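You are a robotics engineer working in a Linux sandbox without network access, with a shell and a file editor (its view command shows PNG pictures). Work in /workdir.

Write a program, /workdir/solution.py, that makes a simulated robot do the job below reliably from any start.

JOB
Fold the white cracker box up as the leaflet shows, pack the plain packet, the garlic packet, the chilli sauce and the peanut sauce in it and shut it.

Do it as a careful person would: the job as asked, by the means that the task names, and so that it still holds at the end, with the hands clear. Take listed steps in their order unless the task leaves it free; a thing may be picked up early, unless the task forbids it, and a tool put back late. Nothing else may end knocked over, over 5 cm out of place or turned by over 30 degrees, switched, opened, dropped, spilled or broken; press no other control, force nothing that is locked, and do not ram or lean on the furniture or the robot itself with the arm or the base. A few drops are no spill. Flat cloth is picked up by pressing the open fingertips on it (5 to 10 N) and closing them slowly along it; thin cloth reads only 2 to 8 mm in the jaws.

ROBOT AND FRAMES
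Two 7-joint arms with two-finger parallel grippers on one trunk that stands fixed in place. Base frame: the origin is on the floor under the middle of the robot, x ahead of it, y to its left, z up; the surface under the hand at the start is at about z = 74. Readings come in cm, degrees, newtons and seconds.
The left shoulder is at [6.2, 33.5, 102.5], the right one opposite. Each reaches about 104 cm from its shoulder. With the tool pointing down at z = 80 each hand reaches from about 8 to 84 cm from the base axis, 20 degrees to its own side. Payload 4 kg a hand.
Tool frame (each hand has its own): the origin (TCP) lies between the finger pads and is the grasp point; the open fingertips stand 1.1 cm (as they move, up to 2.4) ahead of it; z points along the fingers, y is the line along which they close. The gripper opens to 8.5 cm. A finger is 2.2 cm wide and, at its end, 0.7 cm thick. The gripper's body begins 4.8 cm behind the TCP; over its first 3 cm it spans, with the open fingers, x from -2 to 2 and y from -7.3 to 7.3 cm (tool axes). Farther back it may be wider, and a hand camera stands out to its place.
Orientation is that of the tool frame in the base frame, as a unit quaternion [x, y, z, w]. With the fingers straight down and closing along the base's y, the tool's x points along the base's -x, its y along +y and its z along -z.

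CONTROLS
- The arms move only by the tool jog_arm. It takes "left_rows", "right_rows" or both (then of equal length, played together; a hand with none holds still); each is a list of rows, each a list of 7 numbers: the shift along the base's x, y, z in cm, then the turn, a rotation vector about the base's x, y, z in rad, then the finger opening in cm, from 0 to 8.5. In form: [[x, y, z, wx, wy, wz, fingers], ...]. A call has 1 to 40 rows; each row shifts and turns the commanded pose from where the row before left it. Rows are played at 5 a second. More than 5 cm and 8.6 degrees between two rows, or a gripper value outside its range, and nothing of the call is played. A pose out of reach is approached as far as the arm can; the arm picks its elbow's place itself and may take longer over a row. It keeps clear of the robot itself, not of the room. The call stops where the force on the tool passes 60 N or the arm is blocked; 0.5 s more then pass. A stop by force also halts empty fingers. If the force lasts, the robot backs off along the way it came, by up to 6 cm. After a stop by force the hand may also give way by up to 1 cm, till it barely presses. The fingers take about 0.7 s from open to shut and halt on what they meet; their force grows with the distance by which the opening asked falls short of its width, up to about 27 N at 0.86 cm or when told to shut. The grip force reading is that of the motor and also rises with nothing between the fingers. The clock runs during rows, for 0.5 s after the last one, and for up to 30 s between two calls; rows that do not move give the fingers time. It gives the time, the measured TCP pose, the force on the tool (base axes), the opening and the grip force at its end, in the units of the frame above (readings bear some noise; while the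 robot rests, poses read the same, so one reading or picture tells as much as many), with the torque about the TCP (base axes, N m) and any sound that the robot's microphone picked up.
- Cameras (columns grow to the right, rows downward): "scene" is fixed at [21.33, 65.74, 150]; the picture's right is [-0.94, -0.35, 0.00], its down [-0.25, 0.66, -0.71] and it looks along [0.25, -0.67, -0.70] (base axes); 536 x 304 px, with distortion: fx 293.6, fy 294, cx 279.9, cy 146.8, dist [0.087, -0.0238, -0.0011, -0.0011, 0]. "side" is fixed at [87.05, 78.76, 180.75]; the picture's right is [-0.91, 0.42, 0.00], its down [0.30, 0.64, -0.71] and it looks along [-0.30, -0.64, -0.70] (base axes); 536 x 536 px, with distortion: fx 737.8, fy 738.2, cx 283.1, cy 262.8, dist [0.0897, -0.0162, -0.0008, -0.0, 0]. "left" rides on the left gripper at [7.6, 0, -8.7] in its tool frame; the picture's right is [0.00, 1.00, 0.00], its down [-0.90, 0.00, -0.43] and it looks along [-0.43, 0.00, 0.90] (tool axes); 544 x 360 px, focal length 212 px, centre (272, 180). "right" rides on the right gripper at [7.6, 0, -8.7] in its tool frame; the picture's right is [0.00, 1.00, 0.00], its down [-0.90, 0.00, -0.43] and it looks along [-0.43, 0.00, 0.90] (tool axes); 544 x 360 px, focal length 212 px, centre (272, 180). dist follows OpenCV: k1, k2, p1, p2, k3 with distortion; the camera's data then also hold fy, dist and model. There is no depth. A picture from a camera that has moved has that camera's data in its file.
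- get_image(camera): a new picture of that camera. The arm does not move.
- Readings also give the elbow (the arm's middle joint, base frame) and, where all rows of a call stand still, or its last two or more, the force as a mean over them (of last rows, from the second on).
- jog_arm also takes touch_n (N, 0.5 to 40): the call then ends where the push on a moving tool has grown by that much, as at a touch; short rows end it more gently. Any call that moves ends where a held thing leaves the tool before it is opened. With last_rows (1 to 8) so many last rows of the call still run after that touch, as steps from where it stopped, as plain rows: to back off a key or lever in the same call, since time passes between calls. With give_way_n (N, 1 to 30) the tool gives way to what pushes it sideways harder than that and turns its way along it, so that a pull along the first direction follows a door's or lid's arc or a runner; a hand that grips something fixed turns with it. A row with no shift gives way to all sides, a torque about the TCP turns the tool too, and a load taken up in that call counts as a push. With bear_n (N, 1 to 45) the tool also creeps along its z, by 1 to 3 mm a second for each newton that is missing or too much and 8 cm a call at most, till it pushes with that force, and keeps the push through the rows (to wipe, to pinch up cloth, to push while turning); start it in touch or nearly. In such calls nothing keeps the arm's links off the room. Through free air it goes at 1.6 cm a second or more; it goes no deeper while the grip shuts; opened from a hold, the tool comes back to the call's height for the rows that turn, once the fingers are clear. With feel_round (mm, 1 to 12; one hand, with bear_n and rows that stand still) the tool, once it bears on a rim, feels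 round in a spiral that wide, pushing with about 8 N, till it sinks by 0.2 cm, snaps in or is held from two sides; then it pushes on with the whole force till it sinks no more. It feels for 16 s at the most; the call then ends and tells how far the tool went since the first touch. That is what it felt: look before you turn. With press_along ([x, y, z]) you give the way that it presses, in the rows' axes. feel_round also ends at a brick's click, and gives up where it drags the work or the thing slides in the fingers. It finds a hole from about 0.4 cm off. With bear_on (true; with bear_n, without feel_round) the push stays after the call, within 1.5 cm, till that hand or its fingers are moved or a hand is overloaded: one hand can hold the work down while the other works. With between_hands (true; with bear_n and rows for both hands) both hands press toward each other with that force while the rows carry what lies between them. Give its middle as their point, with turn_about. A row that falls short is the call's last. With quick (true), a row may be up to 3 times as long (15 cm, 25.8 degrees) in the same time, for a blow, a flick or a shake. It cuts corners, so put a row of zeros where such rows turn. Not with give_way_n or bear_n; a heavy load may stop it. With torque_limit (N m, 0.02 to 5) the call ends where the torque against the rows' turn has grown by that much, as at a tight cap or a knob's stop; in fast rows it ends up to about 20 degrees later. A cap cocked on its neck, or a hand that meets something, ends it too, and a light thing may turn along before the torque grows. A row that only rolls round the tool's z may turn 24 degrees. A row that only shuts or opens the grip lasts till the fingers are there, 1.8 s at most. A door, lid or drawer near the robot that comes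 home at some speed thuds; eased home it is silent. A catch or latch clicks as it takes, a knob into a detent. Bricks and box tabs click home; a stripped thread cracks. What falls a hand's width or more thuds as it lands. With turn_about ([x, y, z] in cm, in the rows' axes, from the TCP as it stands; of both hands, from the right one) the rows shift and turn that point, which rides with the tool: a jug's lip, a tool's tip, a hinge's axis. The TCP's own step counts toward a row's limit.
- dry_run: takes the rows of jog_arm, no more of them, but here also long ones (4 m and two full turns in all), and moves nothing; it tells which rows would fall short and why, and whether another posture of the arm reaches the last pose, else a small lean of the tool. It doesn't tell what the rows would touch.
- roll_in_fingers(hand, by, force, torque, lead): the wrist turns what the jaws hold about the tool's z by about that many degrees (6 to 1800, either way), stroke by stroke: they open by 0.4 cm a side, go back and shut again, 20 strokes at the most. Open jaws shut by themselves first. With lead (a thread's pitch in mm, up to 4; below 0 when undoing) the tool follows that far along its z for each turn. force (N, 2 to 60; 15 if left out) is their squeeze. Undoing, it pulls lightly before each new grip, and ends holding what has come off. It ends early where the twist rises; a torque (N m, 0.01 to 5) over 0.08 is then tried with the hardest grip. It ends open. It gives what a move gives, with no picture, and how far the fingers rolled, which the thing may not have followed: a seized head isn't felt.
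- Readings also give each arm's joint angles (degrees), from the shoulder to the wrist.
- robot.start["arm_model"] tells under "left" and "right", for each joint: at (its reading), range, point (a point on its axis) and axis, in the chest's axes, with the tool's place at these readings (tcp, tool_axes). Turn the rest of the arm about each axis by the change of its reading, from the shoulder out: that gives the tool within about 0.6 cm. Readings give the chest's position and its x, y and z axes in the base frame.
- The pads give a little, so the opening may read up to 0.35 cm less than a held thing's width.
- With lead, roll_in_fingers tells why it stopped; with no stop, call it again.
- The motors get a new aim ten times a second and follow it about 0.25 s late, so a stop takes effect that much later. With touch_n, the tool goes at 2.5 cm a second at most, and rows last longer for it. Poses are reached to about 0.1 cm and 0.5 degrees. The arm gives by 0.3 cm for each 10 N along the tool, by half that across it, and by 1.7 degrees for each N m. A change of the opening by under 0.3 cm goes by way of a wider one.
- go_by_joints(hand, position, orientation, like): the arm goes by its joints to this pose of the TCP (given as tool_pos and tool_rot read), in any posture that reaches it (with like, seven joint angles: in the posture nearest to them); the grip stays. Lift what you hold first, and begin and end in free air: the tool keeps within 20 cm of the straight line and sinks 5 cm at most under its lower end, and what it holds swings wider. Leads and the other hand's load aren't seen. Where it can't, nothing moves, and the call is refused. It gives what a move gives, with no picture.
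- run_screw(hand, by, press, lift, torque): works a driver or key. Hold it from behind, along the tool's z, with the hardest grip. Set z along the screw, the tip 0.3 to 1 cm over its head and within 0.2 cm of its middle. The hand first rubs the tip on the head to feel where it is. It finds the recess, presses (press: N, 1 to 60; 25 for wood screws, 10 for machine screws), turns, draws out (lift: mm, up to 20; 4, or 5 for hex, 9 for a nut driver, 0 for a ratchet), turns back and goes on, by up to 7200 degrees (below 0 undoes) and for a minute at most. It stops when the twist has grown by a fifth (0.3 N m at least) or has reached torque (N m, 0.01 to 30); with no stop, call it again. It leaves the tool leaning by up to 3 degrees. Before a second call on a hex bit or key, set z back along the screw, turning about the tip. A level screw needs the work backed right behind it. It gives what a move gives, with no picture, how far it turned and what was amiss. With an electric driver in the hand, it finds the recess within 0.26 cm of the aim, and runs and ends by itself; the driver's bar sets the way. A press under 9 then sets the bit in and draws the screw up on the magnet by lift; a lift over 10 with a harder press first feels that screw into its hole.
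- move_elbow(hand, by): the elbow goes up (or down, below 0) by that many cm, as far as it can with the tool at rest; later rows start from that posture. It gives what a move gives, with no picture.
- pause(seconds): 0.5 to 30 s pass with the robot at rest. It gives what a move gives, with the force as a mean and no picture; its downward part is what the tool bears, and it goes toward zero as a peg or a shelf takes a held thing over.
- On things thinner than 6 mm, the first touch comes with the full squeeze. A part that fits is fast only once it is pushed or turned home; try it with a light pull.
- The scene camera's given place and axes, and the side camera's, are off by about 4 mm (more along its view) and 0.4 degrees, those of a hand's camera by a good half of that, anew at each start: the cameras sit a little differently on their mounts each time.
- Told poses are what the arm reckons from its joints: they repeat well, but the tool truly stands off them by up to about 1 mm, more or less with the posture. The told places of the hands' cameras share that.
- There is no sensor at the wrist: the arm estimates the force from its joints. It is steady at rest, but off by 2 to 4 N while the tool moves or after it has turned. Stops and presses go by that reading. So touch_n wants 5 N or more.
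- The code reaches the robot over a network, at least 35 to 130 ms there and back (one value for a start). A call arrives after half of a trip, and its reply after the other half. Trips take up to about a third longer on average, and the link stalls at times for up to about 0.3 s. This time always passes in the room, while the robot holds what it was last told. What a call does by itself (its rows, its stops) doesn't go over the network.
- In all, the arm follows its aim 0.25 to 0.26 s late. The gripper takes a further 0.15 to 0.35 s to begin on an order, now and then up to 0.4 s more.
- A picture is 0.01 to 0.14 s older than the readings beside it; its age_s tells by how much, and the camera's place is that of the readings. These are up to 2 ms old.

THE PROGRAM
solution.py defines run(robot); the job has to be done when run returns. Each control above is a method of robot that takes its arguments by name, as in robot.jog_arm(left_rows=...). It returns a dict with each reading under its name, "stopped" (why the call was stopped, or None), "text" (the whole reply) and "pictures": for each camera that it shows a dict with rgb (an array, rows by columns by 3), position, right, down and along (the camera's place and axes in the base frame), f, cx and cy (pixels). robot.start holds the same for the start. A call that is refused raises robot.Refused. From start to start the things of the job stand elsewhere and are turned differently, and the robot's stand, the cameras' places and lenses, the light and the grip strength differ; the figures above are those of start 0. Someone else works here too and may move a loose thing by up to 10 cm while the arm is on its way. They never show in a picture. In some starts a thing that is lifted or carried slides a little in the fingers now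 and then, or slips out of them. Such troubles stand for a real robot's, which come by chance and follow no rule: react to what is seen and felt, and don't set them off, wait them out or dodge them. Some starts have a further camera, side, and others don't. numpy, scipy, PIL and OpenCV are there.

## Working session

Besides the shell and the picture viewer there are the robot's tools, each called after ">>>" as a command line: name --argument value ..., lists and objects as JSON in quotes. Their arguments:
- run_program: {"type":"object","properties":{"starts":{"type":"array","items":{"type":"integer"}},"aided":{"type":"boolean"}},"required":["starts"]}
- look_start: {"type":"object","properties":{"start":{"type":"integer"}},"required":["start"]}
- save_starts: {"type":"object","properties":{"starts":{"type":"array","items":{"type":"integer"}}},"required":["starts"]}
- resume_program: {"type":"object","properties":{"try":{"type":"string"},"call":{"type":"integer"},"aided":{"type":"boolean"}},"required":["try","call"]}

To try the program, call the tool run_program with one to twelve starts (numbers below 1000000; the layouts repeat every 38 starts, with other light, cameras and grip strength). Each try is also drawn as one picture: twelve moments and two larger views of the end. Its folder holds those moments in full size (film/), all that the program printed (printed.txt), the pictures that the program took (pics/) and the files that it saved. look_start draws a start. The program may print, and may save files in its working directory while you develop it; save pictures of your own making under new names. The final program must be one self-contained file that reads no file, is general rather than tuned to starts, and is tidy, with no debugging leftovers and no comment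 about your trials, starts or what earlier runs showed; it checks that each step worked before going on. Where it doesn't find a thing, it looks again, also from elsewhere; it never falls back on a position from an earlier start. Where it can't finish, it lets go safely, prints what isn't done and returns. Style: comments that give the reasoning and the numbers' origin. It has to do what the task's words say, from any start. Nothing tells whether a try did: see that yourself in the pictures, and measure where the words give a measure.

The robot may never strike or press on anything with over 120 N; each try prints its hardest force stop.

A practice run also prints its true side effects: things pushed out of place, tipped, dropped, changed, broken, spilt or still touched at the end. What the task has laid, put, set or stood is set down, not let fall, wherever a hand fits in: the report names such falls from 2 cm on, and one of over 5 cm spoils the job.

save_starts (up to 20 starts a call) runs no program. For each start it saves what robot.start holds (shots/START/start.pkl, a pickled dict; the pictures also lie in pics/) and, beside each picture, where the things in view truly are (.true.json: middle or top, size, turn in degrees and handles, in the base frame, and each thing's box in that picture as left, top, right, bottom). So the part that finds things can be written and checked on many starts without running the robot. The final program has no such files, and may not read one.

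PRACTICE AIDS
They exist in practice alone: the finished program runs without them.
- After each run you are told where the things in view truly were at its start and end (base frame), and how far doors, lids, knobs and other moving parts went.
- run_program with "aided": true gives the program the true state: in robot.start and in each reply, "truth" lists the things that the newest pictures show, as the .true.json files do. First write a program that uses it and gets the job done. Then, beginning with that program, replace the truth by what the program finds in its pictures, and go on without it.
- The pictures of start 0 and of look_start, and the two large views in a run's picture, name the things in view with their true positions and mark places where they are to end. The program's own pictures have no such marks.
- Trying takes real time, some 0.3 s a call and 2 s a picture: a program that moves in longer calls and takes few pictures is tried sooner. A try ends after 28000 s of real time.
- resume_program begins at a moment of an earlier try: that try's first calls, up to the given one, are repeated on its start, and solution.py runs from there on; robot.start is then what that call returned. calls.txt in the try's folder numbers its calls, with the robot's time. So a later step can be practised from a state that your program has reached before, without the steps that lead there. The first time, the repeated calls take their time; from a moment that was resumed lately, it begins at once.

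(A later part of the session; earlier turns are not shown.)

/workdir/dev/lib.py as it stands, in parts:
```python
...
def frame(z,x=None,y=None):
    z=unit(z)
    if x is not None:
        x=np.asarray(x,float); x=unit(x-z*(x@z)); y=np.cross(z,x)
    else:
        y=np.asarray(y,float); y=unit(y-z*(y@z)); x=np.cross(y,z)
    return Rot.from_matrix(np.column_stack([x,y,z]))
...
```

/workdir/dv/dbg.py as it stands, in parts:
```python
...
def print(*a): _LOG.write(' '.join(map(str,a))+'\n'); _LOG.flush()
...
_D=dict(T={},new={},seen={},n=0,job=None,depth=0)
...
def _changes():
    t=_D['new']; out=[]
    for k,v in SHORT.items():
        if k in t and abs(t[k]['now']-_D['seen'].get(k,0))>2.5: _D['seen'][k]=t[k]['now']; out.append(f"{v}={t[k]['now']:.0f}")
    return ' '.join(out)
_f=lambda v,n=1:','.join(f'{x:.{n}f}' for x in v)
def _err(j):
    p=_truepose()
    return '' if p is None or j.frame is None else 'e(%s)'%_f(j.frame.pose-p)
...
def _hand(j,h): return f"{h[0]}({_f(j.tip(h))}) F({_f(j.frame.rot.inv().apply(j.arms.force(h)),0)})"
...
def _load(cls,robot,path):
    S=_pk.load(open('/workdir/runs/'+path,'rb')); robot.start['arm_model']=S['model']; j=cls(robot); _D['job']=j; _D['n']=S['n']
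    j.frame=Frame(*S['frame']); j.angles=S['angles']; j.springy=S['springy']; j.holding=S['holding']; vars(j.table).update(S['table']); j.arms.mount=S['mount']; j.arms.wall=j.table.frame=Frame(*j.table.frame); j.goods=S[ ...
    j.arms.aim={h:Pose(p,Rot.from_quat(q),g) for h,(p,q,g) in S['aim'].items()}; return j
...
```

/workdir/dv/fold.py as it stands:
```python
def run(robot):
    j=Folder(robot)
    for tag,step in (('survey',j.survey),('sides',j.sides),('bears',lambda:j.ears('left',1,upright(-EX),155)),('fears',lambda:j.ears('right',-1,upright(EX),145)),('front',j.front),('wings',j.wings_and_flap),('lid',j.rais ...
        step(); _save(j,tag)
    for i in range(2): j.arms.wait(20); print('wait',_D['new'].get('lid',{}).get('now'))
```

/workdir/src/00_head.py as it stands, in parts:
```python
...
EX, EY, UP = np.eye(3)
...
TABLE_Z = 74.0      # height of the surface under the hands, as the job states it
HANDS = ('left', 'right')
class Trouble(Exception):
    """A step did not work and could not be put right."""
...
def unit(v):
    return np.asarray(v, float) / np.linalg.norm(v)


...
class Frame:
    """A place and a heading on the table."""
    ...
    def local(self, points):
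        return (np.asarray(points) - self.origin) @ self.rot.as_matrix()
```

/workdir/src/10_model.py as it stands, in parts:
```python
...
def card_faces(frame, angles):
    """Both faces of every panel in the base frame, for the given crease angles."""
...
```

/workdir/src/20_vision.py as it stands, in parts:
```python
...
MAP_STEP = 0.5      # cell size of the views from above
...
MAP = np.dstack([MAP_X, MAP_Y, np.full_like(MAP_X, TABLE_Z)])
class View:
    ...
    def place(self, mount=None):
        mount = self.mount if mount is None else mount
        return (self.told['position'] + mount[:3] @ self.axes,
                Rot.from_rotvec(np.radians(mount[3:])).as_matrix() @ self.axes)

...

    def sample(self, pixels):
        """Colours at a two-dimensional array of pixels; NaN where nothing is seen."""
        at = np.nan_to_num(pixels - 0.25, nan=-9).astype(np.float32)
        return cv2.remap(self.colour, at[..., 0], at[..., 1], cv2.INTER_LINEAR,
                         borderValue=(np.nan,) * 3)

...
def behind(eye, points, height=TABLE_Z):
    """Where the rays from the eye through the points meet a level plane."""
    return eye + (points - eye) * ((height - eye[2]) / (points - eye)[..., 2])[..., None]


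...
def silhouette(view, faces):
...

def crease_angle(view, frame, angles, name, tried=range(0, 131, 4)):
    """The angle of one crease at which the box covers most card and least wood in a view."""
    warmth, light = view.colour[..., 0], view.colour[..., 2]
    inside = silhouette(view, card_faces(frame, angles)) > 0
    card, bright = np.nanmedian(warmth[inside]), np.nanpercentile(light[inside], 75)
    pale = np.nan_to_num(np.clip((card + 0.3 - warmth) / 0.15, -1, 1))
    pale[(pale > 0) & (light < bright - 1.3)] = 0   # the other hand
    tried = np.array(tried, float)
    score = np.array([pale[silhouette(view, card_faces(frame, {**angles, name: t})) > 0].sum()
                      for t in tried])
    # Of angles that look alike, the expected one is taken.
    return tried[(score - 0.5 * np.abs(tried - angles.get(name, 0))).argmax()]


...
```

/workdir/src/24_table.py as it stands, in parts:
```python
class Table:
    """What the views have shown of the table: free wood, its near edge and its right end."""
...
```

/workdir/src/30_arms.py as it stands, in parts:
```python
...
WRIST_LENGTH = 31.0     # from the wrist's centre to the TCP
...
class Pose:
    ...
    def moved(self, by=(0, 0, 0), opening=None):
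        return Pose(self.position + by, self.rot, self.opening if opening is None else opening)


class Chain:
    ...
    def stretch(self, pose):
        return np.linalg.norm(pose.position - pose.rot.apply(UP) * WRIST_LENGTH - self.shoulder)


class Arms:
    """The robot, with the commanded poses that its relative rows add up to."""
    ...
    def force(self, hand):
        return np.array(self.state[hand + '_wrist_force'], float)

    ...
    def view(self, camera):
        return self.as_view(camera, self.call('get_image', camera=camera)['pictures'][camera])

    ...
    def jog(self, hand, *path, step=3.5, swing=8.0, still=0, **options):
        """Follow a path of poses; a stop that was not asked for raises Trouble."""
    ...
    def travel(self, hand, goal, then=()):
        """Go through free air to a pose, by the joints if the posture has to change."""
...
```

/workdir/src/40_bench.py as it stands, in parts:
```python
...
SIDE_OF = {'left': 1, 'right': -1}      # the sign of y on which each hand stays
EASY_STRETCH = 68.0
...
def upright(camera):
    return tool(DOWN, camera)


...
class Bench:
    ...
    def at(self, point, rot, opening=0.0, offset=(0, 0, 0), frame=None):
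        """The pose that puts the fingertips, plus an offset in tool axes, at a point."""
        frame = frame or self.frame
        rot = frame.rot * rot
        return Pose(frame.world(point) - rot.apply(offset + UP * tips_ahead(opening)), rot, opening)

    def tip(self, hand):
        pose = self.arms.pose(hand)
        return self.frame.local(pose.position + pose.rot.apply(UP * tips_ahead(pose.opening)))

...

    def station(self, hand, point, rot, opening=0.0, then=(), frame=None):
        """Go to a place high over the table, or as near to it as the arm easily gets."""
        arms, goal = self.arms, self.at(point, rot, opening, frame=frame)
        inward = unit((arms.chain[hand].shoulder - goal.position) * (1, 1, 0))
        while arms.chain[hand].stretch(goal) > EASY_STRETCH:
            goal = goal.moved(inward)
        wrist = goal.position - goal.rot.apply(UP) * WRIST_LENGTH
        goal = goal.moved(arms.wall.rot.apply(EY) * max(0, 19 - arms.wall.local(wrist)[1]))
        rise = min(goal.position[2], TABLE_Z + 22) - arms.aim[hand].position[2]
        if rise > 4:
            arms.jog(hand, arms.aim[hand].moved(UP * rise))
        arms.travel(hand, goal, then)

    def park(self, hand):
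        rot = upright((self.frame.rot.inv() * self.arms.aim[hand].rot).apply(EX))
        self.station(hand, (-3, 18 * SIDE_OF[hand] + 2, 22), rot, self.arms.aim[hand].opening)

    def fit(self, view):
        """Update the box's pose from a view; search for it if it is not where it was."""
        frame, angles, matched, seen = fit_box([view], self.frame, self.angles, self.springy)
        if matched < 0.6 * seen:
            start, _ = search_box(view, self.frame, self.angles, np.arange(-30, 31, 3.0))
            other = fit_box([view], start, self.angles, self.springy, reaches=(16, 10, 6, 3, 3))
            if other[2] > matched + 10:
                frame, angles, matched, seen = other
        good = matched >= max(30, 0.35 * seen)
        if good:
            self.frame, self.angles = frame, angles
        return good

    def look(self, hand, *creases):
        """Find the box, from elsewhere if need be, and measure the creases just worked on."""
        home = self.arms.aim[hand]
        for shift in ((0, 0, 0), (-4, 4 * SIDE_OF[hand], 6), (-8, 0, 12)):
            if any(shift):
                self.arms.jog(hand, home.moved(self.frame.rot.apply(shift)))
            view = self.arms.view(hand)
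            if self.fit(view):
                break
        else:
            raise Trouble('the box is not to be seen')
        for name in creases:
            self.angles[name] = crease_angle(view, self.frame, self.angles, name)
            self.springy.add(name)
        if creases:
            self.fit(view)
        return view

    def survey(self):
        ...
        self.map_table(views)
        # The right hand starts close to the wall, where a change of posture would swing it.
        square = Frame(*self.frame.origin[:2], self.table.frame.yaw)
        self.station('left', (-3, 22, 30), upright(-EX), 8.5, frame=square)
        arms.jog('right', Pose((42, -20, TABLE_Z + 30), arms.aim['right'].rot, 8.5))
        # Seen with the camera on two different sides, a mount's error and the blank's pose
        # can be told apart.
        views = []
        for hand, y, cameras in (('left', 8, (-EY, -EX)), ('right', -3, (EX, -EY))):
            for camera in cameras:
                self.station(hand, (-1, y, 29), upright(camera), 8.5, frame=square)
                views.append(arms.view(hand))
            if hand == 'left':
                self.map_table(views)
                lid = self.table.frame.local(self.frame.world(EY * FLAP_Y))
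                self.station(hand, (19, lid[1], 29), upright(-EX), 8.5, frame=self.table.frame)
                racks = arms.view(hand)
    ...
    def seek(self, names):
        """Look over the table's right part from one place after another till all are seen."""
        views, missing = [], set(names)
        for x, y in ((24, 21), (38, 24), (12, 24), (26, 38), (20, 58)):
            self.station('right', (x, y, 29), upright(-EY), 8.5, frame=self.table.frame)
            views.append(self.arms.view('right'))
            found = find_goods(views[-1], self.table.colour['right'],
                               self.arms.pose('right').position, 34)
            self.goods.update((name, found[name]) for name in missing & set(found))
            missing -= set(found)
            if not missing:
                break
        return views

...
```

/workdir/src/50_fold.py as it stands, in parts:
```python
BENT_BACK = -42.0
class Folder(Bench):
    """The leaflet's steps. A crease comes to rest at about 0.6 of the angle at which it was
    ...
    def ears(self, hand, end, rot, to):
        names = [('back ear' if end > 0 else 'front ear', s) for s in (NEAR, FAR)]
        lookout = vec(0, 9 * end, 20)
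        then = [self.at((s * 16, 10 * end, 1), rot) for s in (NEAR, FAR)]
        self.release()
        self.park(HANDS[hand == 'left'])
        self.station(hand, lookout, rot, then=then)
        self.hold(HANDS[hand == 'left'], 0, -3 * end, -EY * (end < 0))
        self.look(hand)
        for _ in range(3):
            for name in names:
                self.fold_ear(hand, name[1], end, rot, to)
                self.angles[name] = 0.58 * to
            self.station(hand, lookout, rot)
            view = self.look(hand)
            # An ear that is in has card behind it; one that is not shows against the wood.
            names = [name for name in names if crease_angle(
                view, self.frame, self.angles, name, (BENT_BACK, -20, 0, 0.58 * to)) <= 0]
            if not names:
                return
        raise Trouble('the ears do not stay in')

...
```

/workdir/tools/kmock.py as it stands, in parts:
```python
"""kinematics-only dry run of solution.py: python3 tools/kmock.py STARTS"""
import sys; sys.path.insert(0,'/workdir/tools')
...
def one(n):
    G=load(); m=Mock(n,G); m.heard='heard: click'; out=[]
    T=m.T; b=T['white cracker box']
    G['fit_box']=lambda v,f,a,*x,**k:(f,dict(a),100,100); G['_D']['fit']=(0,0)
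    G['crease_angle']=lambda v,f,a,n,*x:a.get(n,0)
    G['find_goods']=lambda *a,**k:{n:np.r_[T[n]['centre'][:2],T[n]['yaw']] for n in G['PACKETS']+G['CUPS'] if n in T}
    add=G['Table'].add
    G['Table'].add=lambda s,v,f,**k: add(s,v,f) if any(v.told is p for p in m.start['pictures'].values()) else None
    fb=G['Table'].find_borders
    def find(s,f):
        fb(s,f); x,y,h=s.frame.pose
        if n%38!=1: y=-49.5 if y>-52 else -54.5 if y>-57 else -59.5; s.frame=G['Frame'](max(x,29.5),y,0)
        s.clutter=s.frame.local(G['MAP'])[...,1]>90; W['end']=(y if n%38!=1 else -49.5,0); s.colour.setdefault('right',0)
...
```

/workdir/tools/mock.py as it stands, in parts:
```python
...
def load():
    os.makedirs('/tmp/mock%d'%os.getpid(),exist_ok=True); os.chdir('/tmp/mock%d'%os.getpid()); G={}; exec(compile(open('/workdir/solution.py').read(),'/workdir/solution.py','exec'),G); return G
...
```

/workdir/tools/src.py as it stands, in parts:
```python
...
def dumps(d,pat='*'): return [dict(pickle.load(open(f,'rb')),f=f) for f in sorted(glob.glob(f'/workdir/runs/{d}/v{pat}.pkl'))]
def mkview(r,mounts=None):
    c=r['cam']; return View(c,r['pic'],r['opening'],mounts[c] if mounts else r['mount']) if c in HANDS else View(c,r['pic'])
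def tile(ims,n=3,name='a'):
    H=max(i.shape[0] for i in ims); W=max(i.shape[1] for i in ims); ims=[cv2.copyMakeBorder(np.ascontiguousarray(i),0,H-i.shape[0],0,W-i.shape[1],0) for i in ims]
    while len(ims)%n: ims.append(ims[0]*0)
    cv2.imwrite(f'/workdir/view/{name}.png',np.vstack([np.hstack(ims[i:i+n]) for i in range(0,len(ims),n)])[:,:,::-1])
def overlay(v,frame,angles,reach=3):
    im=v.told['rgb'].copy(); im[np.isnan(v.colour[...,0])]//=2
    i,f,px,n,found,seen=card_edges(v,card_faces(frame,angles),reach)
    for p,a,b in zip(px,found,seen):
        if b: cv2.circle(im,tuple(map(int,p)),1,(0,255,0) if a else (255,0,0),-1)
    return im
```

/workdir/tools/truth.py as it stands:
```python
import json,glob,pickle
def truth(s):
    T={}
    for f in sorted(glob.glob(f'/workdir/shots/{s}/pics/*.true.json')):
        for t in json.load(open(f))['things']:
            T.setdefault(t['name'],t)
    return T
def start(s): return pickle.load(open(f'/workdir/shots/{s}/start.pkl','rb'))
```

```bash
cd /workdir && export OMP_NUM_THREADS=1 && cat > /tmp/a.py <<'EOF'
import sys; sys.path.insert(0,'/workdir/tools')
from src import *
r=dumps('046_start0','094*')[0]; v=mkview(r); f=Frame(*r['frame'])
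ims=[overlay(v,f,r['angles'])]
for n in (('back ear',-1),('back ear',1)):
    warmth, light = v.colour[..., 0], v.colour[..., 2]
    inside = silhouette(v, card_faces(f, r['angles'])) > 0
    card, bright = np.nanmedian(warmth[inside]), np.nanpercentile(light[inside], 75)
    pale = np.nan_to_num(np.clip((card + 0.3 - warmth) / 0.15, -1, 1)); pale[(pale > 0) & (light < bright - 1.3)] = 0
    print(n,[round(pale[silhouette(v, card_faces(f, {**r['angles'], n: t})) > 0].sum()) for t in (-42,-20,0,30,90)], r['angles'])
for r in dumps('046_start33','02[0-8]*'): ims.append(r['pic']['rgb'])
tile(ims)
EOF
python3 /tmp/a.py
```

```text
('back ear', -1) [46378, 46177, 46195, 46227, 46227] {('front ear', -1): -42.0, ('back ear', -1): 89.89999999999999, ('side', -1): np.float64(94.68199332335563), ('front ear', 1): -42.0, ('back ear', 1): 89.89999999999999, ('side', 1): np.float64(95.85113344962451)}
('back ear', 1) [46264, 46253, 46239, 46291, 46227] {('front ear', -1): -42.0, ('back ear', -1): 89.89999999999999, ('side', -1): np.float64(94.68199332335563), ('front ear', 1): -42.0, ('back ear', 1): 89.89999999999999, ('side', 1): np.float64(95.85113344962451)}
```

View /workdir/view/a.png

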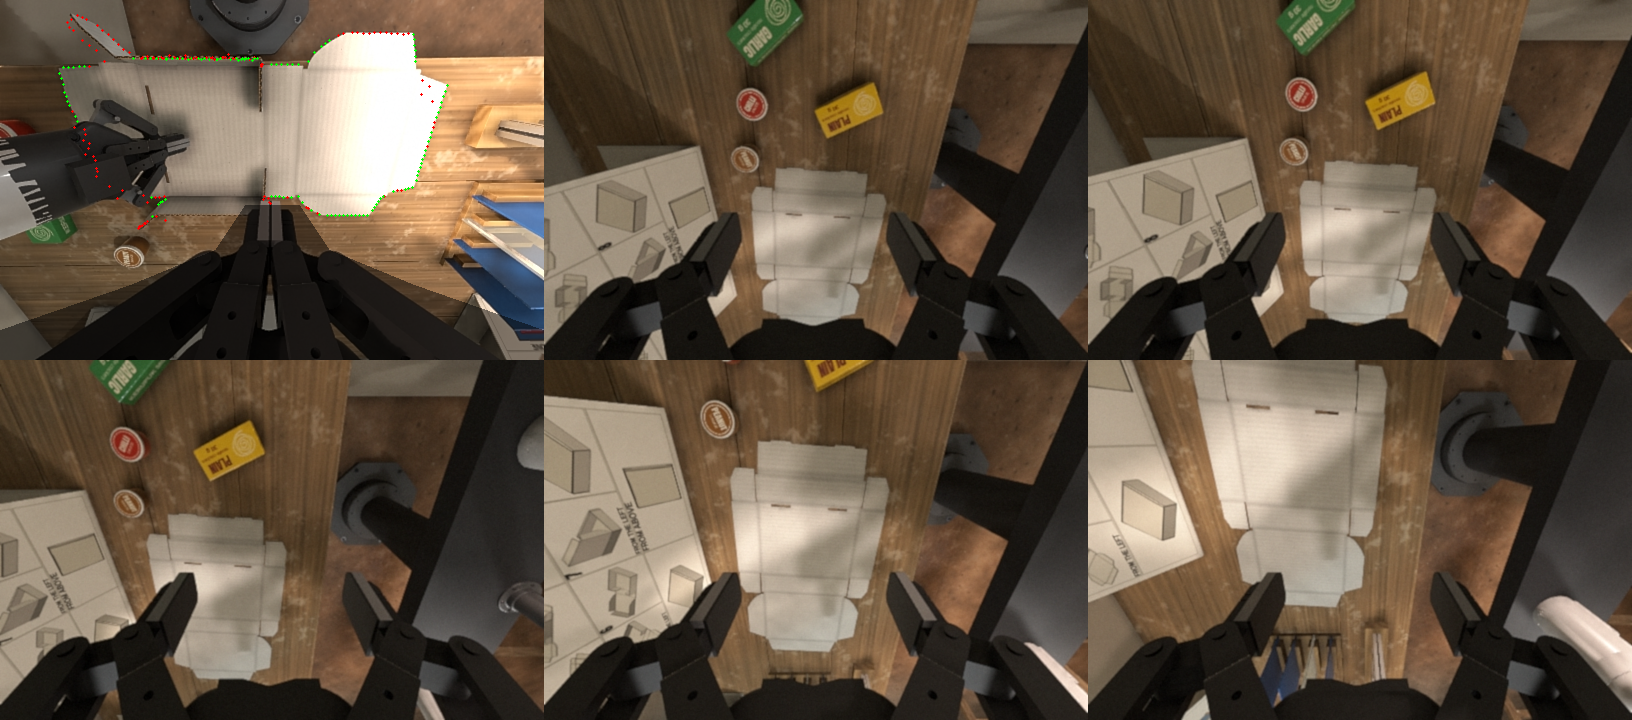

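```bash
cd /workdir && cat src/24_table.py src/26_goods.py
```

```text
class Table:
    """What the views have shown of the table: free wood, its near edge and its right end."""

    def __init__(self):
        self.colour = {}    # camera: the wood's colour, taken from a ring round the blank
        self.free, self.card, self.clutter = np.zeros((3, *MAP_X.shape), bool)
        self.frame = None   # at the corner where the near edge meets the wall, x along the wall
        self.likeness = []

    def add(self, view, frame, over_racks=False):
        seen, card = view.at(MAP), footprint(frame, {})
        known = np.isfinite(seen[..., 0])
        ring = seen[(grown(card, 5) > grown(card, 1.5)) & known]
        if len(ring) > (400 if view.camera in self.colour else 100):
            self.colour[view.camera] = np.median(ring, 0)
        self.card = grown(card, 1) > 0
        if view.camera in self.colour:
            off = cv2.blur(np.nan_to_num(seen - self.colour[view.camera]), (3, 3))
            known = (grown(1 - known.astype(np.uint8), 0.5) | grown(card, 1)) == 0
            # Shadows are warmer and darker. The floor is as warm as the table, but redder.
            wood = (np.abs(off - (0.1, 0, -0.2)) < (0.3, 0.04, 0.9)).all(2)
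            self.free |= known & wood
            # Beyond the lid stand racks of thin posts, between which every cell shows wood in
            # some view. There one view from close above is enough to count a cell as taken.
            if over_racks:
                beyond = self.frame.local(MAP)[..., 1] > self.frame.local(frame.world(EY * 24))[1]
                self.clutter = known & ~wood & beyond
            likeness = np.exp(-((off / (0.25, 0.04, 0.8)) ** 2).sum(2))
            self.likeness.append(np.where(known, likeness, np.nan))

    def find_borders(self, frame):
        """The two square lines at which the views agree best that the wood ends."""
        slopes = np.nansum([np.gradient(v) for v in self.likeness], axis=0)
        cells = MAP[..., :2] - frame.origin[:2]
        close = np.linalg.norm(cells, axis=2) < 70
        cells, slopes = cells[close], slopes[:, close].T

        def border(normal, near, far, weight=1.0):
            bins = np.arange(-far, -near, MAP_STEP)
            rise = np.histogram(cells @ normal, bins, weights=slopes @ normal * weight)[0]
            rise = np.convolve(rise, (1, 2, 3, 3, 3, 2, 1), 'same') / 3
            return rise.max(), bins[rise.argmax()] + MAP_STEP / 2
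        best = 0
        for heading in frame.yaw + np.arange(-40, 41):
            inward, leftward = vec(*cs(heading)), vec(*cs(heading + 90))
            first, edge = border(inward, 6, 32)
            second, end = border(leftward, 25, 65, cells @ inward > edge)
            if first + second > best:
                best = first + second
                self.frame = Frame(*(frame.origin[:2] + edge * inward + end * leftward), heading)

    def room(self, outlines=()):
        """A function that gives the distance of points from whatever stands on the table."""
        top = self.frame.local(MAP)[..., 0] > 1.5

        def without_specks(mask, size):
            return cv2.morphologyEx(mask.astype(np.uint8), cv2.MORPH_OPEN, np.ones((size, size)))
        # The racks' wooden feet reach about 3 beyond their posts.
        taken = without_specks(top & ~self.free, 4) | grown(without_specks(top & self.clutter, 2), 3)
        taken[self.card] = 0
        taken |= paint(outlines)
        field = (cv2.distanceTransform(1 - taken, cv2.DIST_L2, 5)
                 - cv2.distanceTransform(taken, cv2.DIST_L2, 5)) * MAP_STEP

        def room(points):
            cells = np.round((points[..., :2] - MAP[0, 0, :2]) / MAP_STEP).astype(int)
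            cells = cells.clip(0, np.array(field.shape) - 1)
            return field[cells[..., 0], cells[..., 1]]
        return room


# ---------------------------------------------------------------------------------------
# The goods. Colours are (warmth, redness) less those of the wood, as read off pictures.
# ---------------------------------------------------------------------------------------

PLAIN, GARLIC, CHILLI, PEANUT = 'plain packet', 'garlic packet', 'chilli sauce', 'peanut sauce'
PACKETS, CUPS = (PLAIN, GARLIC), (CHILLI, PEANUT)
GOODS_HEIGHT = 3.4
PACKET_HALF = vec(5.0, 2.5)
CUP_RADIUS = 2.4


def packet_corners(pose, base=0.0):
    corners = [(x, y, base + z) for x in (-1, 1) for y in (-1, 1) for z in (0, GOODS_HEIGHT)]
    return Frame(*pose).world(np.array(corners) * (*PACKET_HALF, 1))


def outline(name, pose):
    """Corners of a polygon round one of the goods on the table."""
    if name in PACKETS:
        return packet_corners(pose)[[0, 2, 6, 4]]
    return Frame(*pose).world([(*vec(*cs(a)) * CUP_RADIUS, 0) for a in range(0, 360, 30)])


def find_packet(view, wood, name, base=0.0):
    """(pose, doubt) of the yellow or the green packet; doubt is the outline's misfit in cm."""
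    warmth, redness, light = np.moveaxis(np.nan_to_num(view.colour - wood), -1, 0)
    mask = (redness < -0.16) & (light > -1.8) & (warmth > 0.25 if name == PLAIN else warmth < -0.1)
    mask = cv2.morphologyEx(mask.astype(np.uint8), cv2.MORPH_OPEN, np.ones((2, 2)), anchor=(0, 0))
    mask = cv2.morphologyEx(mask, cv2.MORPH_CLOSE, np.ones((7, 7)))
    eye, axes = view.place()
    ways = np.array([cs(angle) for angle in range(0, 360, 10)]).T
    best = None, np.inf
    for contour in cv2.findContours(mask, cv2.RETR_EXTERNAL, cv2.CHAIN_APPROX_NONE)[0]:
        if cv2.contourArea(contour) < 60:
            continue
        pixels = contour[:, 0] + 0.75
        rays = np.c_[(pixels - view.centre) / view.focal, np.ones(len(pixels))] @ axes
        if rays[:, 2].max() > -0.2:
            continue
        flat = behind(eye, eye + rays, TABLE_Z + base + 0.7 * GOODS_HEIGHT)[:, :2]
        middle, (first, second), yaw = cv2.minAreaRect(flat.astype(np.float32))
        extent = (pixels @ ways).max(0)
        scale = np.linalg.norm(eye - (*middle, TABLE_Z)) / view.focal[0]

        def misses(pose):
            corners = np.nan_to_num(view.project(packet_corners(pose, base)))
            return ((corners @ ways).max(0) - extent) * scale
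        fit = least_squares(misses, (*middle, yaw + 90 * (second > first)), x_scale=(1, 1, 10),
                            loss='soft_l1', f_scale=0.2)
        doubt = np.sqrt(np.mean(fit.fun ** 2))
        if doubt < min(best[1], 1.5):
            best = vec(*fit.x[:2], wrap(fit.x[2], 180)), doubt
    return best


def find_cups(view, wood, around, span, base=0.0):
    """{name: (pose, contrast)} of the cups within `span` of a point, found by their white rims."""
    step = 0.2
    offsets = np.arange(-span, span + 0.01, step)
    grid = np.dstack(np.meshgrid(around[0] + offsets, around[1] + offsets,
                                 TABLE_Z + base + GOODS_HEIGHT, indexing='ij'))
    colour = view.at(grid) - wood
    white = (colour[..., 2] - colour[..., 0]).astype(np.float32)
    rows, columns = np.indices(white.shape, np.float32)

    def ring(values, radius):
        return np.array([cv2.remap(values, columns + np.float32(s * radius / step),
                                   rows + np.float32(c * radius / step), cv2.INTER_LINEAR,
                                   borderValue=np.nan) for c, s in map(cs, range(0, 360, 18))])
    rise = np.nan_to_num(ring(white, CUP_RADIUS - 0.2) - ring(white, CUP_RADIUS + 0.5))
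    # A rim must stand out nearly all round, and its lid must be red or brown.
    score = np.percentile(rise, 20, axis=0)
    lid = cv2.blur(np.nan_to_num(colour, nan=-9).astype(np.float32), (13, 13))
    score[(lid[..., 0] < -0.3) | (lid[..., 1] < -0.07)] = 0
    found = {}
    for name, right_colour in ((CHILLI, lid[..., 1] > 0.1), (PEANUT, lid[..., 1] < 0.07)):
        i, j = np.unravel_index((score * right_colour).argmax(), score.shape)
        if score[i, j] * right_colour[i, j] > 0.25:
            weight = np.clip(rise.mean(0) - 0.7 * rise[:, i, j].mean(), 0, None)
            weight *= np.hypot(rows - i, columns - j) < 4
            middle = (grid[..., :2] * weight[..., None]).sum((0, 1)) / weight.sum()
            found[name] = vec(*middle, 0), score[i, j]
    return found


def find_goods(view, wood, around, span, base=0.0):
    """{name: pose} of the goods that a view shows whole."""
    found = {name: pose for name, (pose, _) in find_cups(view, wood, around, span, base).items()}
    for name in PACKETS:
        pose, doubt = find_packet(view, wood, name, base)
        if doubt < 0.6:
            found[name] = pose
    return found
```

```bash
cd /workdir && export OMP_NUM_THREADS=1 OPENBLAS_NUM_THREADS=1 && python3 - <<'EOF'
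p='src/20_vision.py'; s=open(p).read()
s=s.replace('''    def sample(self, pixels):''','''    def rays(self, pixels):
        """The directions in which a hand camera sees the pixels."""
        flat = (pixels - self.centre) / self.focal
        return np.concatenate([flat, np.ones_like(flat[..., :1])], -1) @ self.place()[1]

    def sample(self, pixels):''')
s=s.replace('''def crease_angle(view, frame, angles, name, tried=range(0, 131, 4)):
    """The angle of one crease at which the box covers most card and least wood in a view."""
''','''def crease_angle(view, frame, angles, wood, name, tried=range(0, 131, 4)):
    """The angle of one crease at which the box covers most card and least wood in a view.

    Pale pixels count as card only where the map `wood` says that wood lies behind them.
    """
    eye, rays = view.place()[0], view.rays(np.indices(view.colour.shape[1::-1]).T)
    cells = (behind(eye, eye + rays)[..., :2] - MAP[0, 0, :2]).astype(np.float32) / MAP_STEP
    backed = cv2.remap(wood.astype(np.uint8), cells[..., 1], cells[..., 0], cv2.INTER_NEAREST)
''')
s=s.replace("    pale[(pale > 0) & (light < bright - 1.3)] = 0   # the other hand\n","    other_hand = light < bright - 1.3\n    pale[(pale > 0) & (other_hand | (backed == 0))] = 0\n")
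open(p,'w').write(s)
p='src/26_goods.py'; s=open(p).read()
s=s.replace("    eye, axes = view.place()\n    ways","    eye = view.place()[0]\n    ways").replace("        rays = np.c_[(pixels - view.centre) / view.focal, np.ones(len(pixels))] @ axes\n","        rays = view.rays(pixels)\n")
open(p,'w').write(s)
p='src/24_table.py'; s=open(p).read()
s=s.replace('''    def room(self, outlines=()):''','''    def top(self):
        return self.frame.local(MAP)[..., 0] > 1.5

    def wood(self):
        return (self.free | self.card) & self.top()

    def room(self, outlines=()):''').replace("        top = self.frame.local(MAP)[..., 0] > 1.5\n\n","        top = self.top()\n\n")
open(p,'w').write(s)
p='src/40_bench.py'; s=open(p).read()
s=s.replace("self.angles[name] = crease_angle(view, self.frame, self.angles, name)","self.angles[name] = self.measure(view, name)")
s=s.replace('''    def look(self, hand, *creases):''','''    def measure(self, view, *crease):
        return crease_angle(view, self.frame, self.angles, self.table.wood(), *crease)

    def look(self, hand, *creases):''')
a=s.index("    def station(self"); b=s.index("    def fit(self")
s=s[:a]+'''    def station(self, hand, point, rot, opening=0.0, then=(), frame=None):
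        """Go to a place high over the table, or as near to it as the arm easily gets."""
        arms, goal = self.arms, self.at(point, rot, opening, frame=frame)
        other, side = HANDS[hand == 'left'], SIDE_OF[hand]
        y = self.frame.local(goal.position)[1]
        if other != self.holding and side * (y - self.tip(other)[1]) < 17:
            self.park(other, 21 - side * y)
        inward = unit((arms.chain[hand].shoulder - goal.position) * (1, 1, 0))
        while arms.chain[hand].stretch(goal) > EASY_STRETCH:
            goal = goal.moved(inward)
        wrist = goal.position - goal.rot.apply(UP) * WRIST_LENGTH
        goal = goal.moved(arms.wall.rot.apply(EY) * max(0, 19 - arms.wall.local(wrist)[1]))
        rise = min(goal.position[2], TABLE_Z + 22) - arms.aim[hand].position[2]
        if rise > 4:
            arms.jog(hand, arms.aim[hand].moved(UP * rise))
        arms.travel(hand, goal, then)

    def park(self, hand, aside=0.0):
        """Move a hand out of the way, to its own side of the box."""
        side, aim = SIDE_OF[hand], self.arms.aim[hand]
        self.station(hand, (-3, side * max(aside, 18 + 2 * side), 22),
                     upright((self.frame.rot.inv() * aim.rot).apply(EX)), aim.opening)

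'''+s[b:]
s=s.replace("('right', -3, (EX, -EY))","('right', -3, (-EY, EX))")
s=s.replace("((24, 21), (38, 24), (12, 24), (26, 38), (20, 58))","((22, 22), (36, 22), (10, 22), (28, 40), (16, 55))").replace("self.station('right', (x, y, 29), upright(-EY), 8.5","self.station('right', (x, y, 29), upright(EX), 8.5")
s=s.replace("            self.park(HANDS[hand == 'left'])\n            self.station(hand, lookout, rot, then=[self.at(spot","            self.park(HANDS[hand == 'left'])\n            self.station(hand, lookout, rot, then=[self.at(spot")
open(p,'w').write(s)
p='src/50_fold.py'; s=open(p).read()
s=s.replace('''            names = [name for name in names if crease_angle(
                view, self.frame, self.angles, name, (BENT_BACK, -20, 0, 0.58 * to)) <= 0]''','''            names = [name for name in names
                     if self.measure(view, name, (BENT_BACK, -20, 0, 0.58 * to)) <= 0]''')
open(p,'w').write(s)
p='tools/kmock.py'; s=open(p).read()
s=s.replace("lambda v,f,a,n,*x:a.get(n,0)","lambda v,f,a,w,n,*x:a.get(n,0)")
open(p,'w').write(s)
EOF
cat > /tmp/a.py <<'EOF'
import sys; sys.path.insert(0,'/workdir/tools')
from src import *
for d,tag in (('046_start0','s_sides'),):
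  S=pickle.load(open(f'/workdir/runs/{d}/{tag}.pkl','rb')); t=Table(); vars(t).update(S['table']); t.frame=Frame(*t.frame)
  for r in dumps(d,'*left'):
    if not r['angles']: continue
    v=mkview(r); f=Frame(*r['frame'])
    print(r['f'][-13:-9],[crease_angle(v,f,r['angles'],t.wood(),('side',s)) for s in (-1,1)],[r['T'].get(k,{}).get('now') for k in ('left side','right side')],[crease_angle(v,f,r['angles'],t.wood(),('back ear',s),(-42,-20,0,90)) for s in (-1,1)])
EOF
python3 /tmp/a.py; ./build fold.py; timeout 500 python3 tools/kmock.py 0 12 21 33 2>&1 | cut -c1-250 | tail -30
```

```text
v041 [np.float64(88.0), np.float64(0.0)] [93.4, 0.1] [np.float64(0.0), np.float64(0.0)]
v047 [np.float64(92.0), np.float64(68.0)] [93.2, 0.1] [np.float64(0.0), np.float64(0.0)]
v053 [np.float64(96.0), np.float64(4.0)] [89.5, 0.1] [np.float64(-42.0), np.float64(0.0)]
v061 [np.float64(96.0), np.float64(0.0)] [89.5, 0.1] [np.float64(-42.0), np.float64(0.0)]
v073 [np.float64(96.0), np.float64(96.0)] [89.5, 93.1] [np.float64(-42.0), np.float64(-42.0)]
v085 [np.float64(96.0), np.float64(96.0)] [89.5, 93.0] [np.float64(-42.0), np.float64(-42.0)]
v094 [np.float64(96.0), np.float64(88.0)] [85.6, 84.5] [np.float64(90.0), np.float64(90.0)]
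v101 [np.float64(88.0), np.float64(88.0)] [84.7, 84.5] [np.float64(90.0), np.float64(90.0)]
v107 [np.float64(88.0), np.float64(88.0)] [83.7, 84.5] [np.float64(90.0), np.float64(90.0)]
0 t464 c210 apart2.7@33 wall4.5@120 lim8@215l[1,45,-48,137,-59,-17,108] miss0@247 end-49.5@0 | 42,2,9 -> 40,1,4 ; 40,1,4 -> 42,-15,8 
12 t461 c210 apart2.7@32 wall11.9@120 lim13@96r[24,31,-1,132,1,18,-17] miss0@247 end-59.5@0 | 59,-14,-27 -> 49,-8,8 ; 49,-8,8 -> 51,-16,4 
21 t447 c204 apart2.7@34 wall9.6@12 lim4@224l[0,23,-13,141,-89,14,-42] miss0@239 end-49.5@0 | 45,3,27 -> 46,2,27 ; 45,3,27 -> 50,-10,27 
33 t464 c214 apart2.7@33 wall7.2@122 lim0@11r[74,21,75,97,-21,78,-175] miss0@251 end-49.5@0 | 64,-1,-3 -> 50,-2,0 ; 50,-2,0 -> 52,-4,4 
```

>>> run_program --starts '[0,33]' --aided true

```text
start 0: the program ran to its end; ended at 616 s after 284 calls; force stops 0; side effects: none; picture: runs/047_start0/film.png
truly, at the start (base frame, cm): white cracker box middle [42.6, 1.0, 74.1], turned 7.0 degrees; plain packet middle [37.1, -39.3, 75.7], turned -35.0 degrees; white cracker box inside top [42.6, 1.2, 74.3], turned 7.0 degrees; garlic packet middle [51.4, -29.9, 75.7], turned 180.0 degrees; chilli sauce middle [38.8, -28.4, 75.7], turned 44.0 degrees; peanut sauce middle [59.7, -17.4, 75.7], turned 169.0 degrees; white cracker box left side middle [30.6, -0.6, 74.1], turned to -0.0 degrees (shut 90.0, open 0.0); white cracker box back wall middle [41.2, 11.5, 74.1], turned to -0.0 degrees (shut 90.0, open 0.0); white cracker box left back ear middle [29.3, 9.9, 74.1], turned to 0.0 degrees (shut 90.0, open 0.0); white cracker box front wall middle [44.0, -9.5, 74.1], turned to -0.0 degrees (shut 90.0, open 0.0); white cracker box left front ear middle [32.0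, -11.2, 74.1], turned to -0.0 degrees (shut 90.0, open 0.0); white cracker box wall top middle [44.3, -12.2, 74.1], turned to -0.0 degrees (shut 90.0, open 0.0); white cracker box right side middle [54.6, 2.5, 74.1], turned to 0.0 degrees (shut 90.0, open 0.0); white cracker box lid middle [39.9, 21.4, 74.1], turned to -0.0 degrees (shut 90.0, open 0.0); white cracker box right back ear middle [53.2, 13.0, 74.1], turned to 0.0 degrees (shut 90.0, open 0.0); white cracker box left lid wing middle [28.9, 20.3, 74.1], turned to 0.0 degrees (shut 90.0, open 0.0)
truly, at the end (base frame, cm): white cracker box middle [50.4, -5.3, 74.1], turned -6.0 degrees; plain packet middle [37.1, -39.3, 75.7], turned -35.0 degrees; white cracker box inside top [50.4, -5.2, 74.3], turned -6.0 degrees; garlic packet middle [51.4, -29.9, 75.7], turned 180.0 degrees; chilli sauce middle [38.8, -28.4, 75.7], turned 44.0 degrees; peanut sauce middle [59.7, -17.4, 75.7], turned 169.0 degrees; white cracker box wall top middle [49.5, -13.1, 78.9], turned to 92.8 degrees (shut 90.0, open 0.0); white cracker box lid middle [50.4, -4.6, 79.0], turned to 92.2 degrees (shut 90.0, open 0.0); white cracker box lid flap middle [49.6, -12.3, 77.1], turned to 87.3 degrees (shut 90.0, open 0.0); white cracker box inner wall middle [49.6, -12.8, 76.6], turned to 86.4 degrees (shut 90.0, open 0.0); white cracker box front wall middle [49.5, -13.5, 76.6], turned to 89.4 degrees (shut 90.0, open 0.0); white cracker box right front ear middle [56.2, -13.8, 76.5], turned to 89.6 degrees (shut 90.0, open 0.0); white cracker box left front ear middle [42.9, -12.4, 76.5], turned to 89.6 degrees (shut 90.0, open 0.0); white cracker box right lid wing middle [59.2, -5.9, 77.2], turned to 100.8 degrees (shut 90.0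, open 0.0); white cracker box left lid wing middle [41.3, -4.0, 77.2], turned to 90.3 degrees (shut 90.0, open 0.0); white cracker box right side middle [59.9, -6.3, 76.6], turned to 90.1 degrees (shut 90.0, open 0.0)
truly, parts that move: white cracker box left side turns from 90 (shut) to 0 (open) degrees: -0 at the start, -0 to 161.3 on the way, 90.1 at the end; white cracker box back wall turns from 90 (shut) to 0 (open) degrees: -0 at the start, -0.2 to 90.5 on the way, 87.4 at the end; white cracker box left back ear turns from 90 (shut) to 0 (open) degrees: 0 at the start, -78.9 to 158.9 on the way, 89.8 at the end; white cracker box front wall turns from 90 (shut) to 0 (open) degrees: -0 at the start, -0 to 91.6 on the way, 89.4 at the end; white cracker box left front ear turns from 90 (shut) to 0 (open) degrees: -0 at the start, -78.9 to 140.6 on the way, 89.6 at the end; white cracker box wall top turns from 90 (shut) to 0 (open) degrees: -0 at the start, -0 to 98.1 on the way, 92.8 at the end; white cracker box right side turns from 90 (shut) to 0 (open) degrees: 0 at the start, 0 to 161.3 on the way, 90.1 at the end; white cracker box lid turns from 90 (shut) to 0 (open) degrees: -0 at the start, -1 to 92.4 on the way, 92.2 at the end

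start 33: the program ran to its end; ended at 308 s after 145 calls; force stops 0; side effects: order box is still touched; order box inner is still touched; picture: runs/047_start33/film.png
truly, at the start (base frame, cm): white cracker box middle [63.6, -1.2, 74.1], turned -4.0 degrees; plain packet middle [58.3, -31.1, 75.7], turned 25.0 degrees; white cracker box inside top [63.6, -1.0, 74.3], turned -4.0 degrees; garlic packet middle [70.8, -42.7, 75.7], turned 38.0 degrees; chilli sauce middle [73.8, -32.2, 75.7], turned -125.0 degrees; peanut sauce middle [76.2, -22.9, 75.7], turned 109.0 degrees; white cracker box left back ear middle [52.3, 10.1, 74.1], turned to 0.0 degrees (shut 90.0, open 0.0); white cracker box left side middle [51.6, -0.4, 74.1], turned to 0.0 degrees (shut 90.0, open 0.0); white cracker box left lid wing middle [54.0, 20.5, 74.1], turned to 0.0 degrees (shut 90.0, open 0.0); white cracker box back wall middle [64.3, 9.4, 74.1], turned to -0.0 degrees (shut 90.0, open 0.0); white cracker box left front ear middle [50.9, -11.1, 74.1], turned to -0.0 degrees (shut 90.0, open 0.0); white cracker box inner wall middle [62.5, -17.2, 74.1], turned to 0.0 degrees (shut 90.0, open 0.0); white cracker box lid middle [65.0, 19.4, 74.1], turned to 0.0 degrees (shut 90.0, open 0.0); slotted post middle [48.5, 39.2, 82.0], turned -90.0 degrees; white cracker box wall top middle [62.7, -14.5, 74.1], turned to -0.0 degrees (shut 90.0, open 0.0); white cracker box front wall middle [62.9, -11.7, 74.1], turned to -0.0 degrees (shut 90.0, open 0.0)
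truly, at the end (base frame, cm): white cracker box middle [50.8, -2.5, 74.1], turned -2.0 degrees; plain packet middle [58.3, -31.1, 75.7], turned 25.0 degrees; white cracker box inside top [50.8, -2.3, 74.3], turned -2.0 degrees; garlic packet middle [70.8, -42.7, 75.7], turned 38.0 degrees; chilli sauce middle [73.8, -32.2, 75.7], turned -125.0 degrees; peanut sauce middle [76.2, -22.9, 75.7], turned 109.0 degrees; white cracker box wall top middle [50.5, -10.5, 79.2], turned to 35.9 degrees (shut 90.0, open 0.0); white cracker box inner wall middle [50.6, -8.1, 78.5], turned to 79.0 degrees (shut 90.0, open 0.0); white cracker box front wall middle [50.5, -10.7, 76.6], turned to 89.3 degrees (shut 90.0, open 0.0); white cracker box back wall middle [51.2, 8.1, 74.2], turned to 0.3 degrees (shut 90.0, open 0.0); white cracker box right front ear middle [57.4, -10.5, 76.8], turned to 90.1 degrees (shut 90.0, open 0.0); white cracker box left front ear middle [43.5, -10.0, 76.9], turned to 91.4 degrees (shut 90.0, open 0.0); white cracker box left back ear middle [43.8, 5.2, 76.8], turned to 97.8 degrees (shut 90.0, open 0.0); white cracker box right back ear middle [58.2, 5.2, 76.8], turned to 86.8 degrees (shut 90.0, open 0.0); white cracker box right side middle [60.6, -2.8, 76.6], turned to 85.4 degrees (shut 90.0, open 0.0); white cracker box left side middle [40.9, -2.1, 76.5], turned to 83.2 degrees (shut 90.0, open 0.0)
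truly, parts that move: white cracker box left back ear turns from 90 (shut) to 0 (open) degrees: 0 at the start, -78.9 to 168.3 on the way, 97.8 at the end; white cracker box left side turns from 90 (shut) to 0 (open) degrees: 0 at the start, 0 to 161.4 on the way, 83.2 at the end; white cracker box left lid wing turns from 90 (shut) to 0 (open) degrees: 0 at the start, 0 to 0.1 on the way, 0.1 at the end; white cracker box back wall turns from 90 (shut) to 0 (open) degrees: -0 at the start, -0.1 to 0.4 on the way, 0.3 at the end; white cracker box left front ear turns from 90 (shut) to 0 (open) degrees: -0 at the start, -78.9 to 95.9 on the way, 91.4 at the end; white cracker box inner wall turns from 90 (shut) to 0 (open) degrees: 0 at the start, -1.5 to 79 on the way, 79 at the end; white cracker box lid turns from 90 (shut) to 0 (open) degrees: 0 at the start, -0.4 to 0.1 on the way, -0.4 at the end; white cracker box wall top turns from 90 (shut) to 0 (open) degrees: -0 at the start, -0 to 38.6 on the way, 35.9 at the end
```

```bash
cd /workdir; for d in runs/047_start*; do echo == $d; cat $d/log.txt | cut -c1-150 | grep -v "look . e(.0.[0-3],.0.[0-3],.0.[0-5]) [0-9/]*  $" | grep -v "look . e(-\?0.[0-3],-\?0.[0-3],-\?0.[0-5]) [0-9/]*  $"; done
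```

```text
== runs/047_start0
20 survey t=41 42.6,0.9,7.2 e(0.0,-0.1,0.2) table 28.7,-49.2,-0.8 goods 4 
== survey call 20
30 pin r(-0.1,-2.0,0.8) F(11,1,43) 
36 lift_edge e(0.1,-0.2,0.1) LS=25
40 fold_over e(0.1,-0.2,0.1) LS=94 LFE=-43 LBE=-43
43 look l e(0.1,-0.2,-0.1) 202/244 LS~90 
43 best_place 43,1,7 -> 41,-1,3 
55 look l e(-0.0,-0.0,-0.2) 104/136  LS=89
64 pin r(0.2,-2.0,0.8) F(-8,0,43) 
70 lift_edge e(-0.0,-0.1,-0.2) RS=29
74 fold_over e(-0.1,-0.1,-0.2) RS=93 RFE=-43 RBE=-43
77 look l e(-0.0,-0.1,-0.5) 156/220 RS~97 
77 sides DONE t=154 
== sides call 77
83 look r e(0.1,-0.4,-0.0) 106/162  
87 pin r(0.1,-3.0,0.8) F(3,-0,44) 
91 fold_ear e(-0.2,-0.0,0.4) LS=86 LBE=92
94 fold_ear e(-0.1,-0.0,0.1) RS=85 RBE=87
97 ears DONE t=197 
== bears call 97
108 pin l(0.0,2.7,0.8) F(-1,11,39) 
112 fold_ear e(0.0,-0.0,-0.1) LFE=81
115 fold_ear e(0.0,-0.0,-0.1) RFE=82
119 ears DONE t=253 
== fears call 119
126 lift_edge e(0.0,-0.1,-0.1) WT=9
129 raise_front e(0.0,-0.2,-0.4) FW=38
143 roll_front e(0.1,-0.1,-0.3) LS=90 RS=90 LFE=90 RFE=90 FW=90 WT=78 IW=100
  TEXT 145 heard: click, click
146 seat_front e(0.1,0.0,-0.3) WT=94 IW=85
147 front DONE t=312 
== front call 147
147 best_place 41,-2,3 -> 51,-5,-5 
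153 look r e(-0.2,-0.2,-0.9) 128/163  
159 look r e(-0.2,-0.1,-0.6) 124/161  
164 look r e(-0.4,-0.0,-0.8) 92/116  
169 pin r(0.3,15.2,0.8) F(-7,-0,42) 
175 lift_edge e(-0.3,-0.1,-0.4) RW=33
179 fold_over e(-0.3,-0.1,-0.4) RW=102
182 look l e(0.0,-0.1,-0.2) 102/188 RW~106 
189 look r e(-0.3,-0.0,-1.1) 84/113  
194 pin r(-0.1,15.0,0.8) F(11,1,40) 
195 look l e(0.5,-0.1,0.6) 129/248  
200 lift_edge e(0.5,-0.2,1.5) LW=16
204 fold_over e(0.6,-0.2,1.5) LW=101
207 look l e(0.3,-0.2,0.6) 166/294 LW~89 
220 pin r(0.2,15.0,0.8) F(-1,-7,42) 
226 lift_edge e(-0.1,-0.0,-0.1) FL=36
230 fold_over e(-0.1,-0.1,-0.1) FL=85
233 look l e(-0.1,-0.4,-0.3) 129/152 FL~84 
233 wings_and_flap DONE t=485 
== wings call 233
240 look r e(0.4,-0.1,0.3) 90/157  
245 pin r(3.0,-6.8,5.6) F(-0,1,31) 
246 look l e(-0.1,0.1,-1.3) 82/134  
260 look l e(0.0,-0.3,0.3) 104/169 BW~30 LW=90
260 raise_lid DONE t=529 
== lid call 260
264 look r e(0.4,-0.1,-0.2) 3/130  
268 pin r(-0.0,-8.1,5.0) F(1,1,24) 
282 look r e(-0.4,-0.1,-0.2) 72/110 LID~92 LID=92
282 shut DONE t=574 
== shut call 282
wait 92.2
wait 92.2
== runs/047_start33
20 survey t=36 63.5,-1.3,-4.0 e(-0.1,-0.1,-0.0) table 39.8,-49.5,-0.0 goods 4 
== survey call 20
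30 pin r(-0.1,-2.0,0.8) F(8,2,40) 
36 lift_edge e(0.2,-0.1,0.1) LS=19
40 fold_over e(0.2,-0.1,0.1) LS=93 LFE=-43 LBE=-43
43 look l e(-0.1,-0.1,-0.1) 192/243 LS~90 
43 best_place 63,-1,-4 -> 50,-2,4 
55 look l e(-0.1,-0.2,-0.1) 100/133  LS=90
64 pin r(0.3,-1.9,0.8) F(-12,3,42) 
70 lift_edge e(-0.1,-0.1,-0.4) RS=29
74 fold_over e(-0.1,-0.1,-0.4) RS=93 RFE=-43 RBE=-43
77 look l e(-0.1,-0.1,-0.2) 155/217 RS~96 
77 sides DONE t=150 
== sides call 77
89 pin r(-0.0,-3.0,0.8) F(-4,-0,44) 
93 fold_ear e(-0.7,0.3,1.8) LS=86 LBE=99
96 fold_ear e(-0.7,0.3,1.8) RS=86 RBE=80
102 fold_ear e(-0.1,-0.0,-0.2) RBE=87
105 ears DONE t=208 
== bears call 105
118 pin l(0.1,2.8,0.8) F(-2,10,41) 
122 fold_ear e(-0.2,-0.7,4.7) LFE=57
125 fold_ear e(-0.2,-0.4,4.4) RFE=85
128 ears DONE t=266 
== fears call 128
135 lift_edge e(-0.1,0.0,-0.1) WT=6
138 raise_front e(-0.2,-0.2,-1.0) LS=75 LFE=68 FW=38 WT=9
142 look r e(-0.2,-0.5,0.0) 94/143  
  TEXT 145 stopped in row 3 (right hand): the held thing left the tool; the commanded pose is now the measured one -2,1,2 -3,0,4
145 roll_front TROUBLE a move of the right hand ended early: stopped in row 3 (right hand): t
145 front TROUBLE a move of the right hand ended early: stopped in row 3 (right hand): t
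GAVE UP a move of the right hand ended early: stopped in row 3 (right hand): the held thing left the tool; t
```

```bash
cd /workdir && cat > dv/e1.py <<'EOF'
def fine(j,n=2):
    old=Arms.jog
    def jog(self,hand,*p,**k):
        if len(p)<=n or k: r=old(self,hand,*p,**k); show(j,hand); return r
        for i in range(0,len(p),n): r=old(self,hand,*p[i:i+n]); show(j,hand)
        return r
    Arms.jog=jog
def show(j,hand): print('  ',_hand(j,hand),'oF',_f(j.frame.rot.inv().apply(j.arms.force(HANDS[hand=='left'])),0),_err(j),_changes())
def run(robot):
    j=_load(Folder,robot,'047_start33/s_sides.pkl')
    fe=Folder.fold_ear
    def ear(self,*a):
        if not _D.get('fine'): _D['fine']=1; fine(j)
        fe(self,*a)
        if a[1]==1: raise Trouble('end')
    Folder.fold_ear=ear
    j.ears('left',1,upright(-EX),155)
EOF
./build e1.py; grep -n "look\|pin\|ear" runs/047_start33/log.txt | sed -n 12,24p
```

```text
21:89 pin r(-0.0,-3.0,0.8) F(-4,-0,44) 
22:90 look l e(-0.1,-0.1,-0.3) 175/267  
23:93 fold_ear e(-0.7,0.3,1.8) LS=86 LBE=99
24:96 fold_ear e(-0.7,0.3,1.8) RS=86 RBE=80
25:99 look l e(-0.1,-0.0,-0.2) 137/217  
26:102 fold_ear e(-0.1,-0.0,-0.2) RBE=87
27:105 look l e(-0.1,-0.0,0.1) 145/230  
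28:105 ears DONE t=208 
29:== bears call 105
30:113 look l e(0.2,0.2,-0.1) 96/164  
31:118 pin l(0.1,2.8,0.8) F(-2,10,41) 
32:119 look r e(-0.2,-0.1,-0.0) 111/175  
33:122 fold_ear e(-0.2,-0.7,4.7) LFE=57
```

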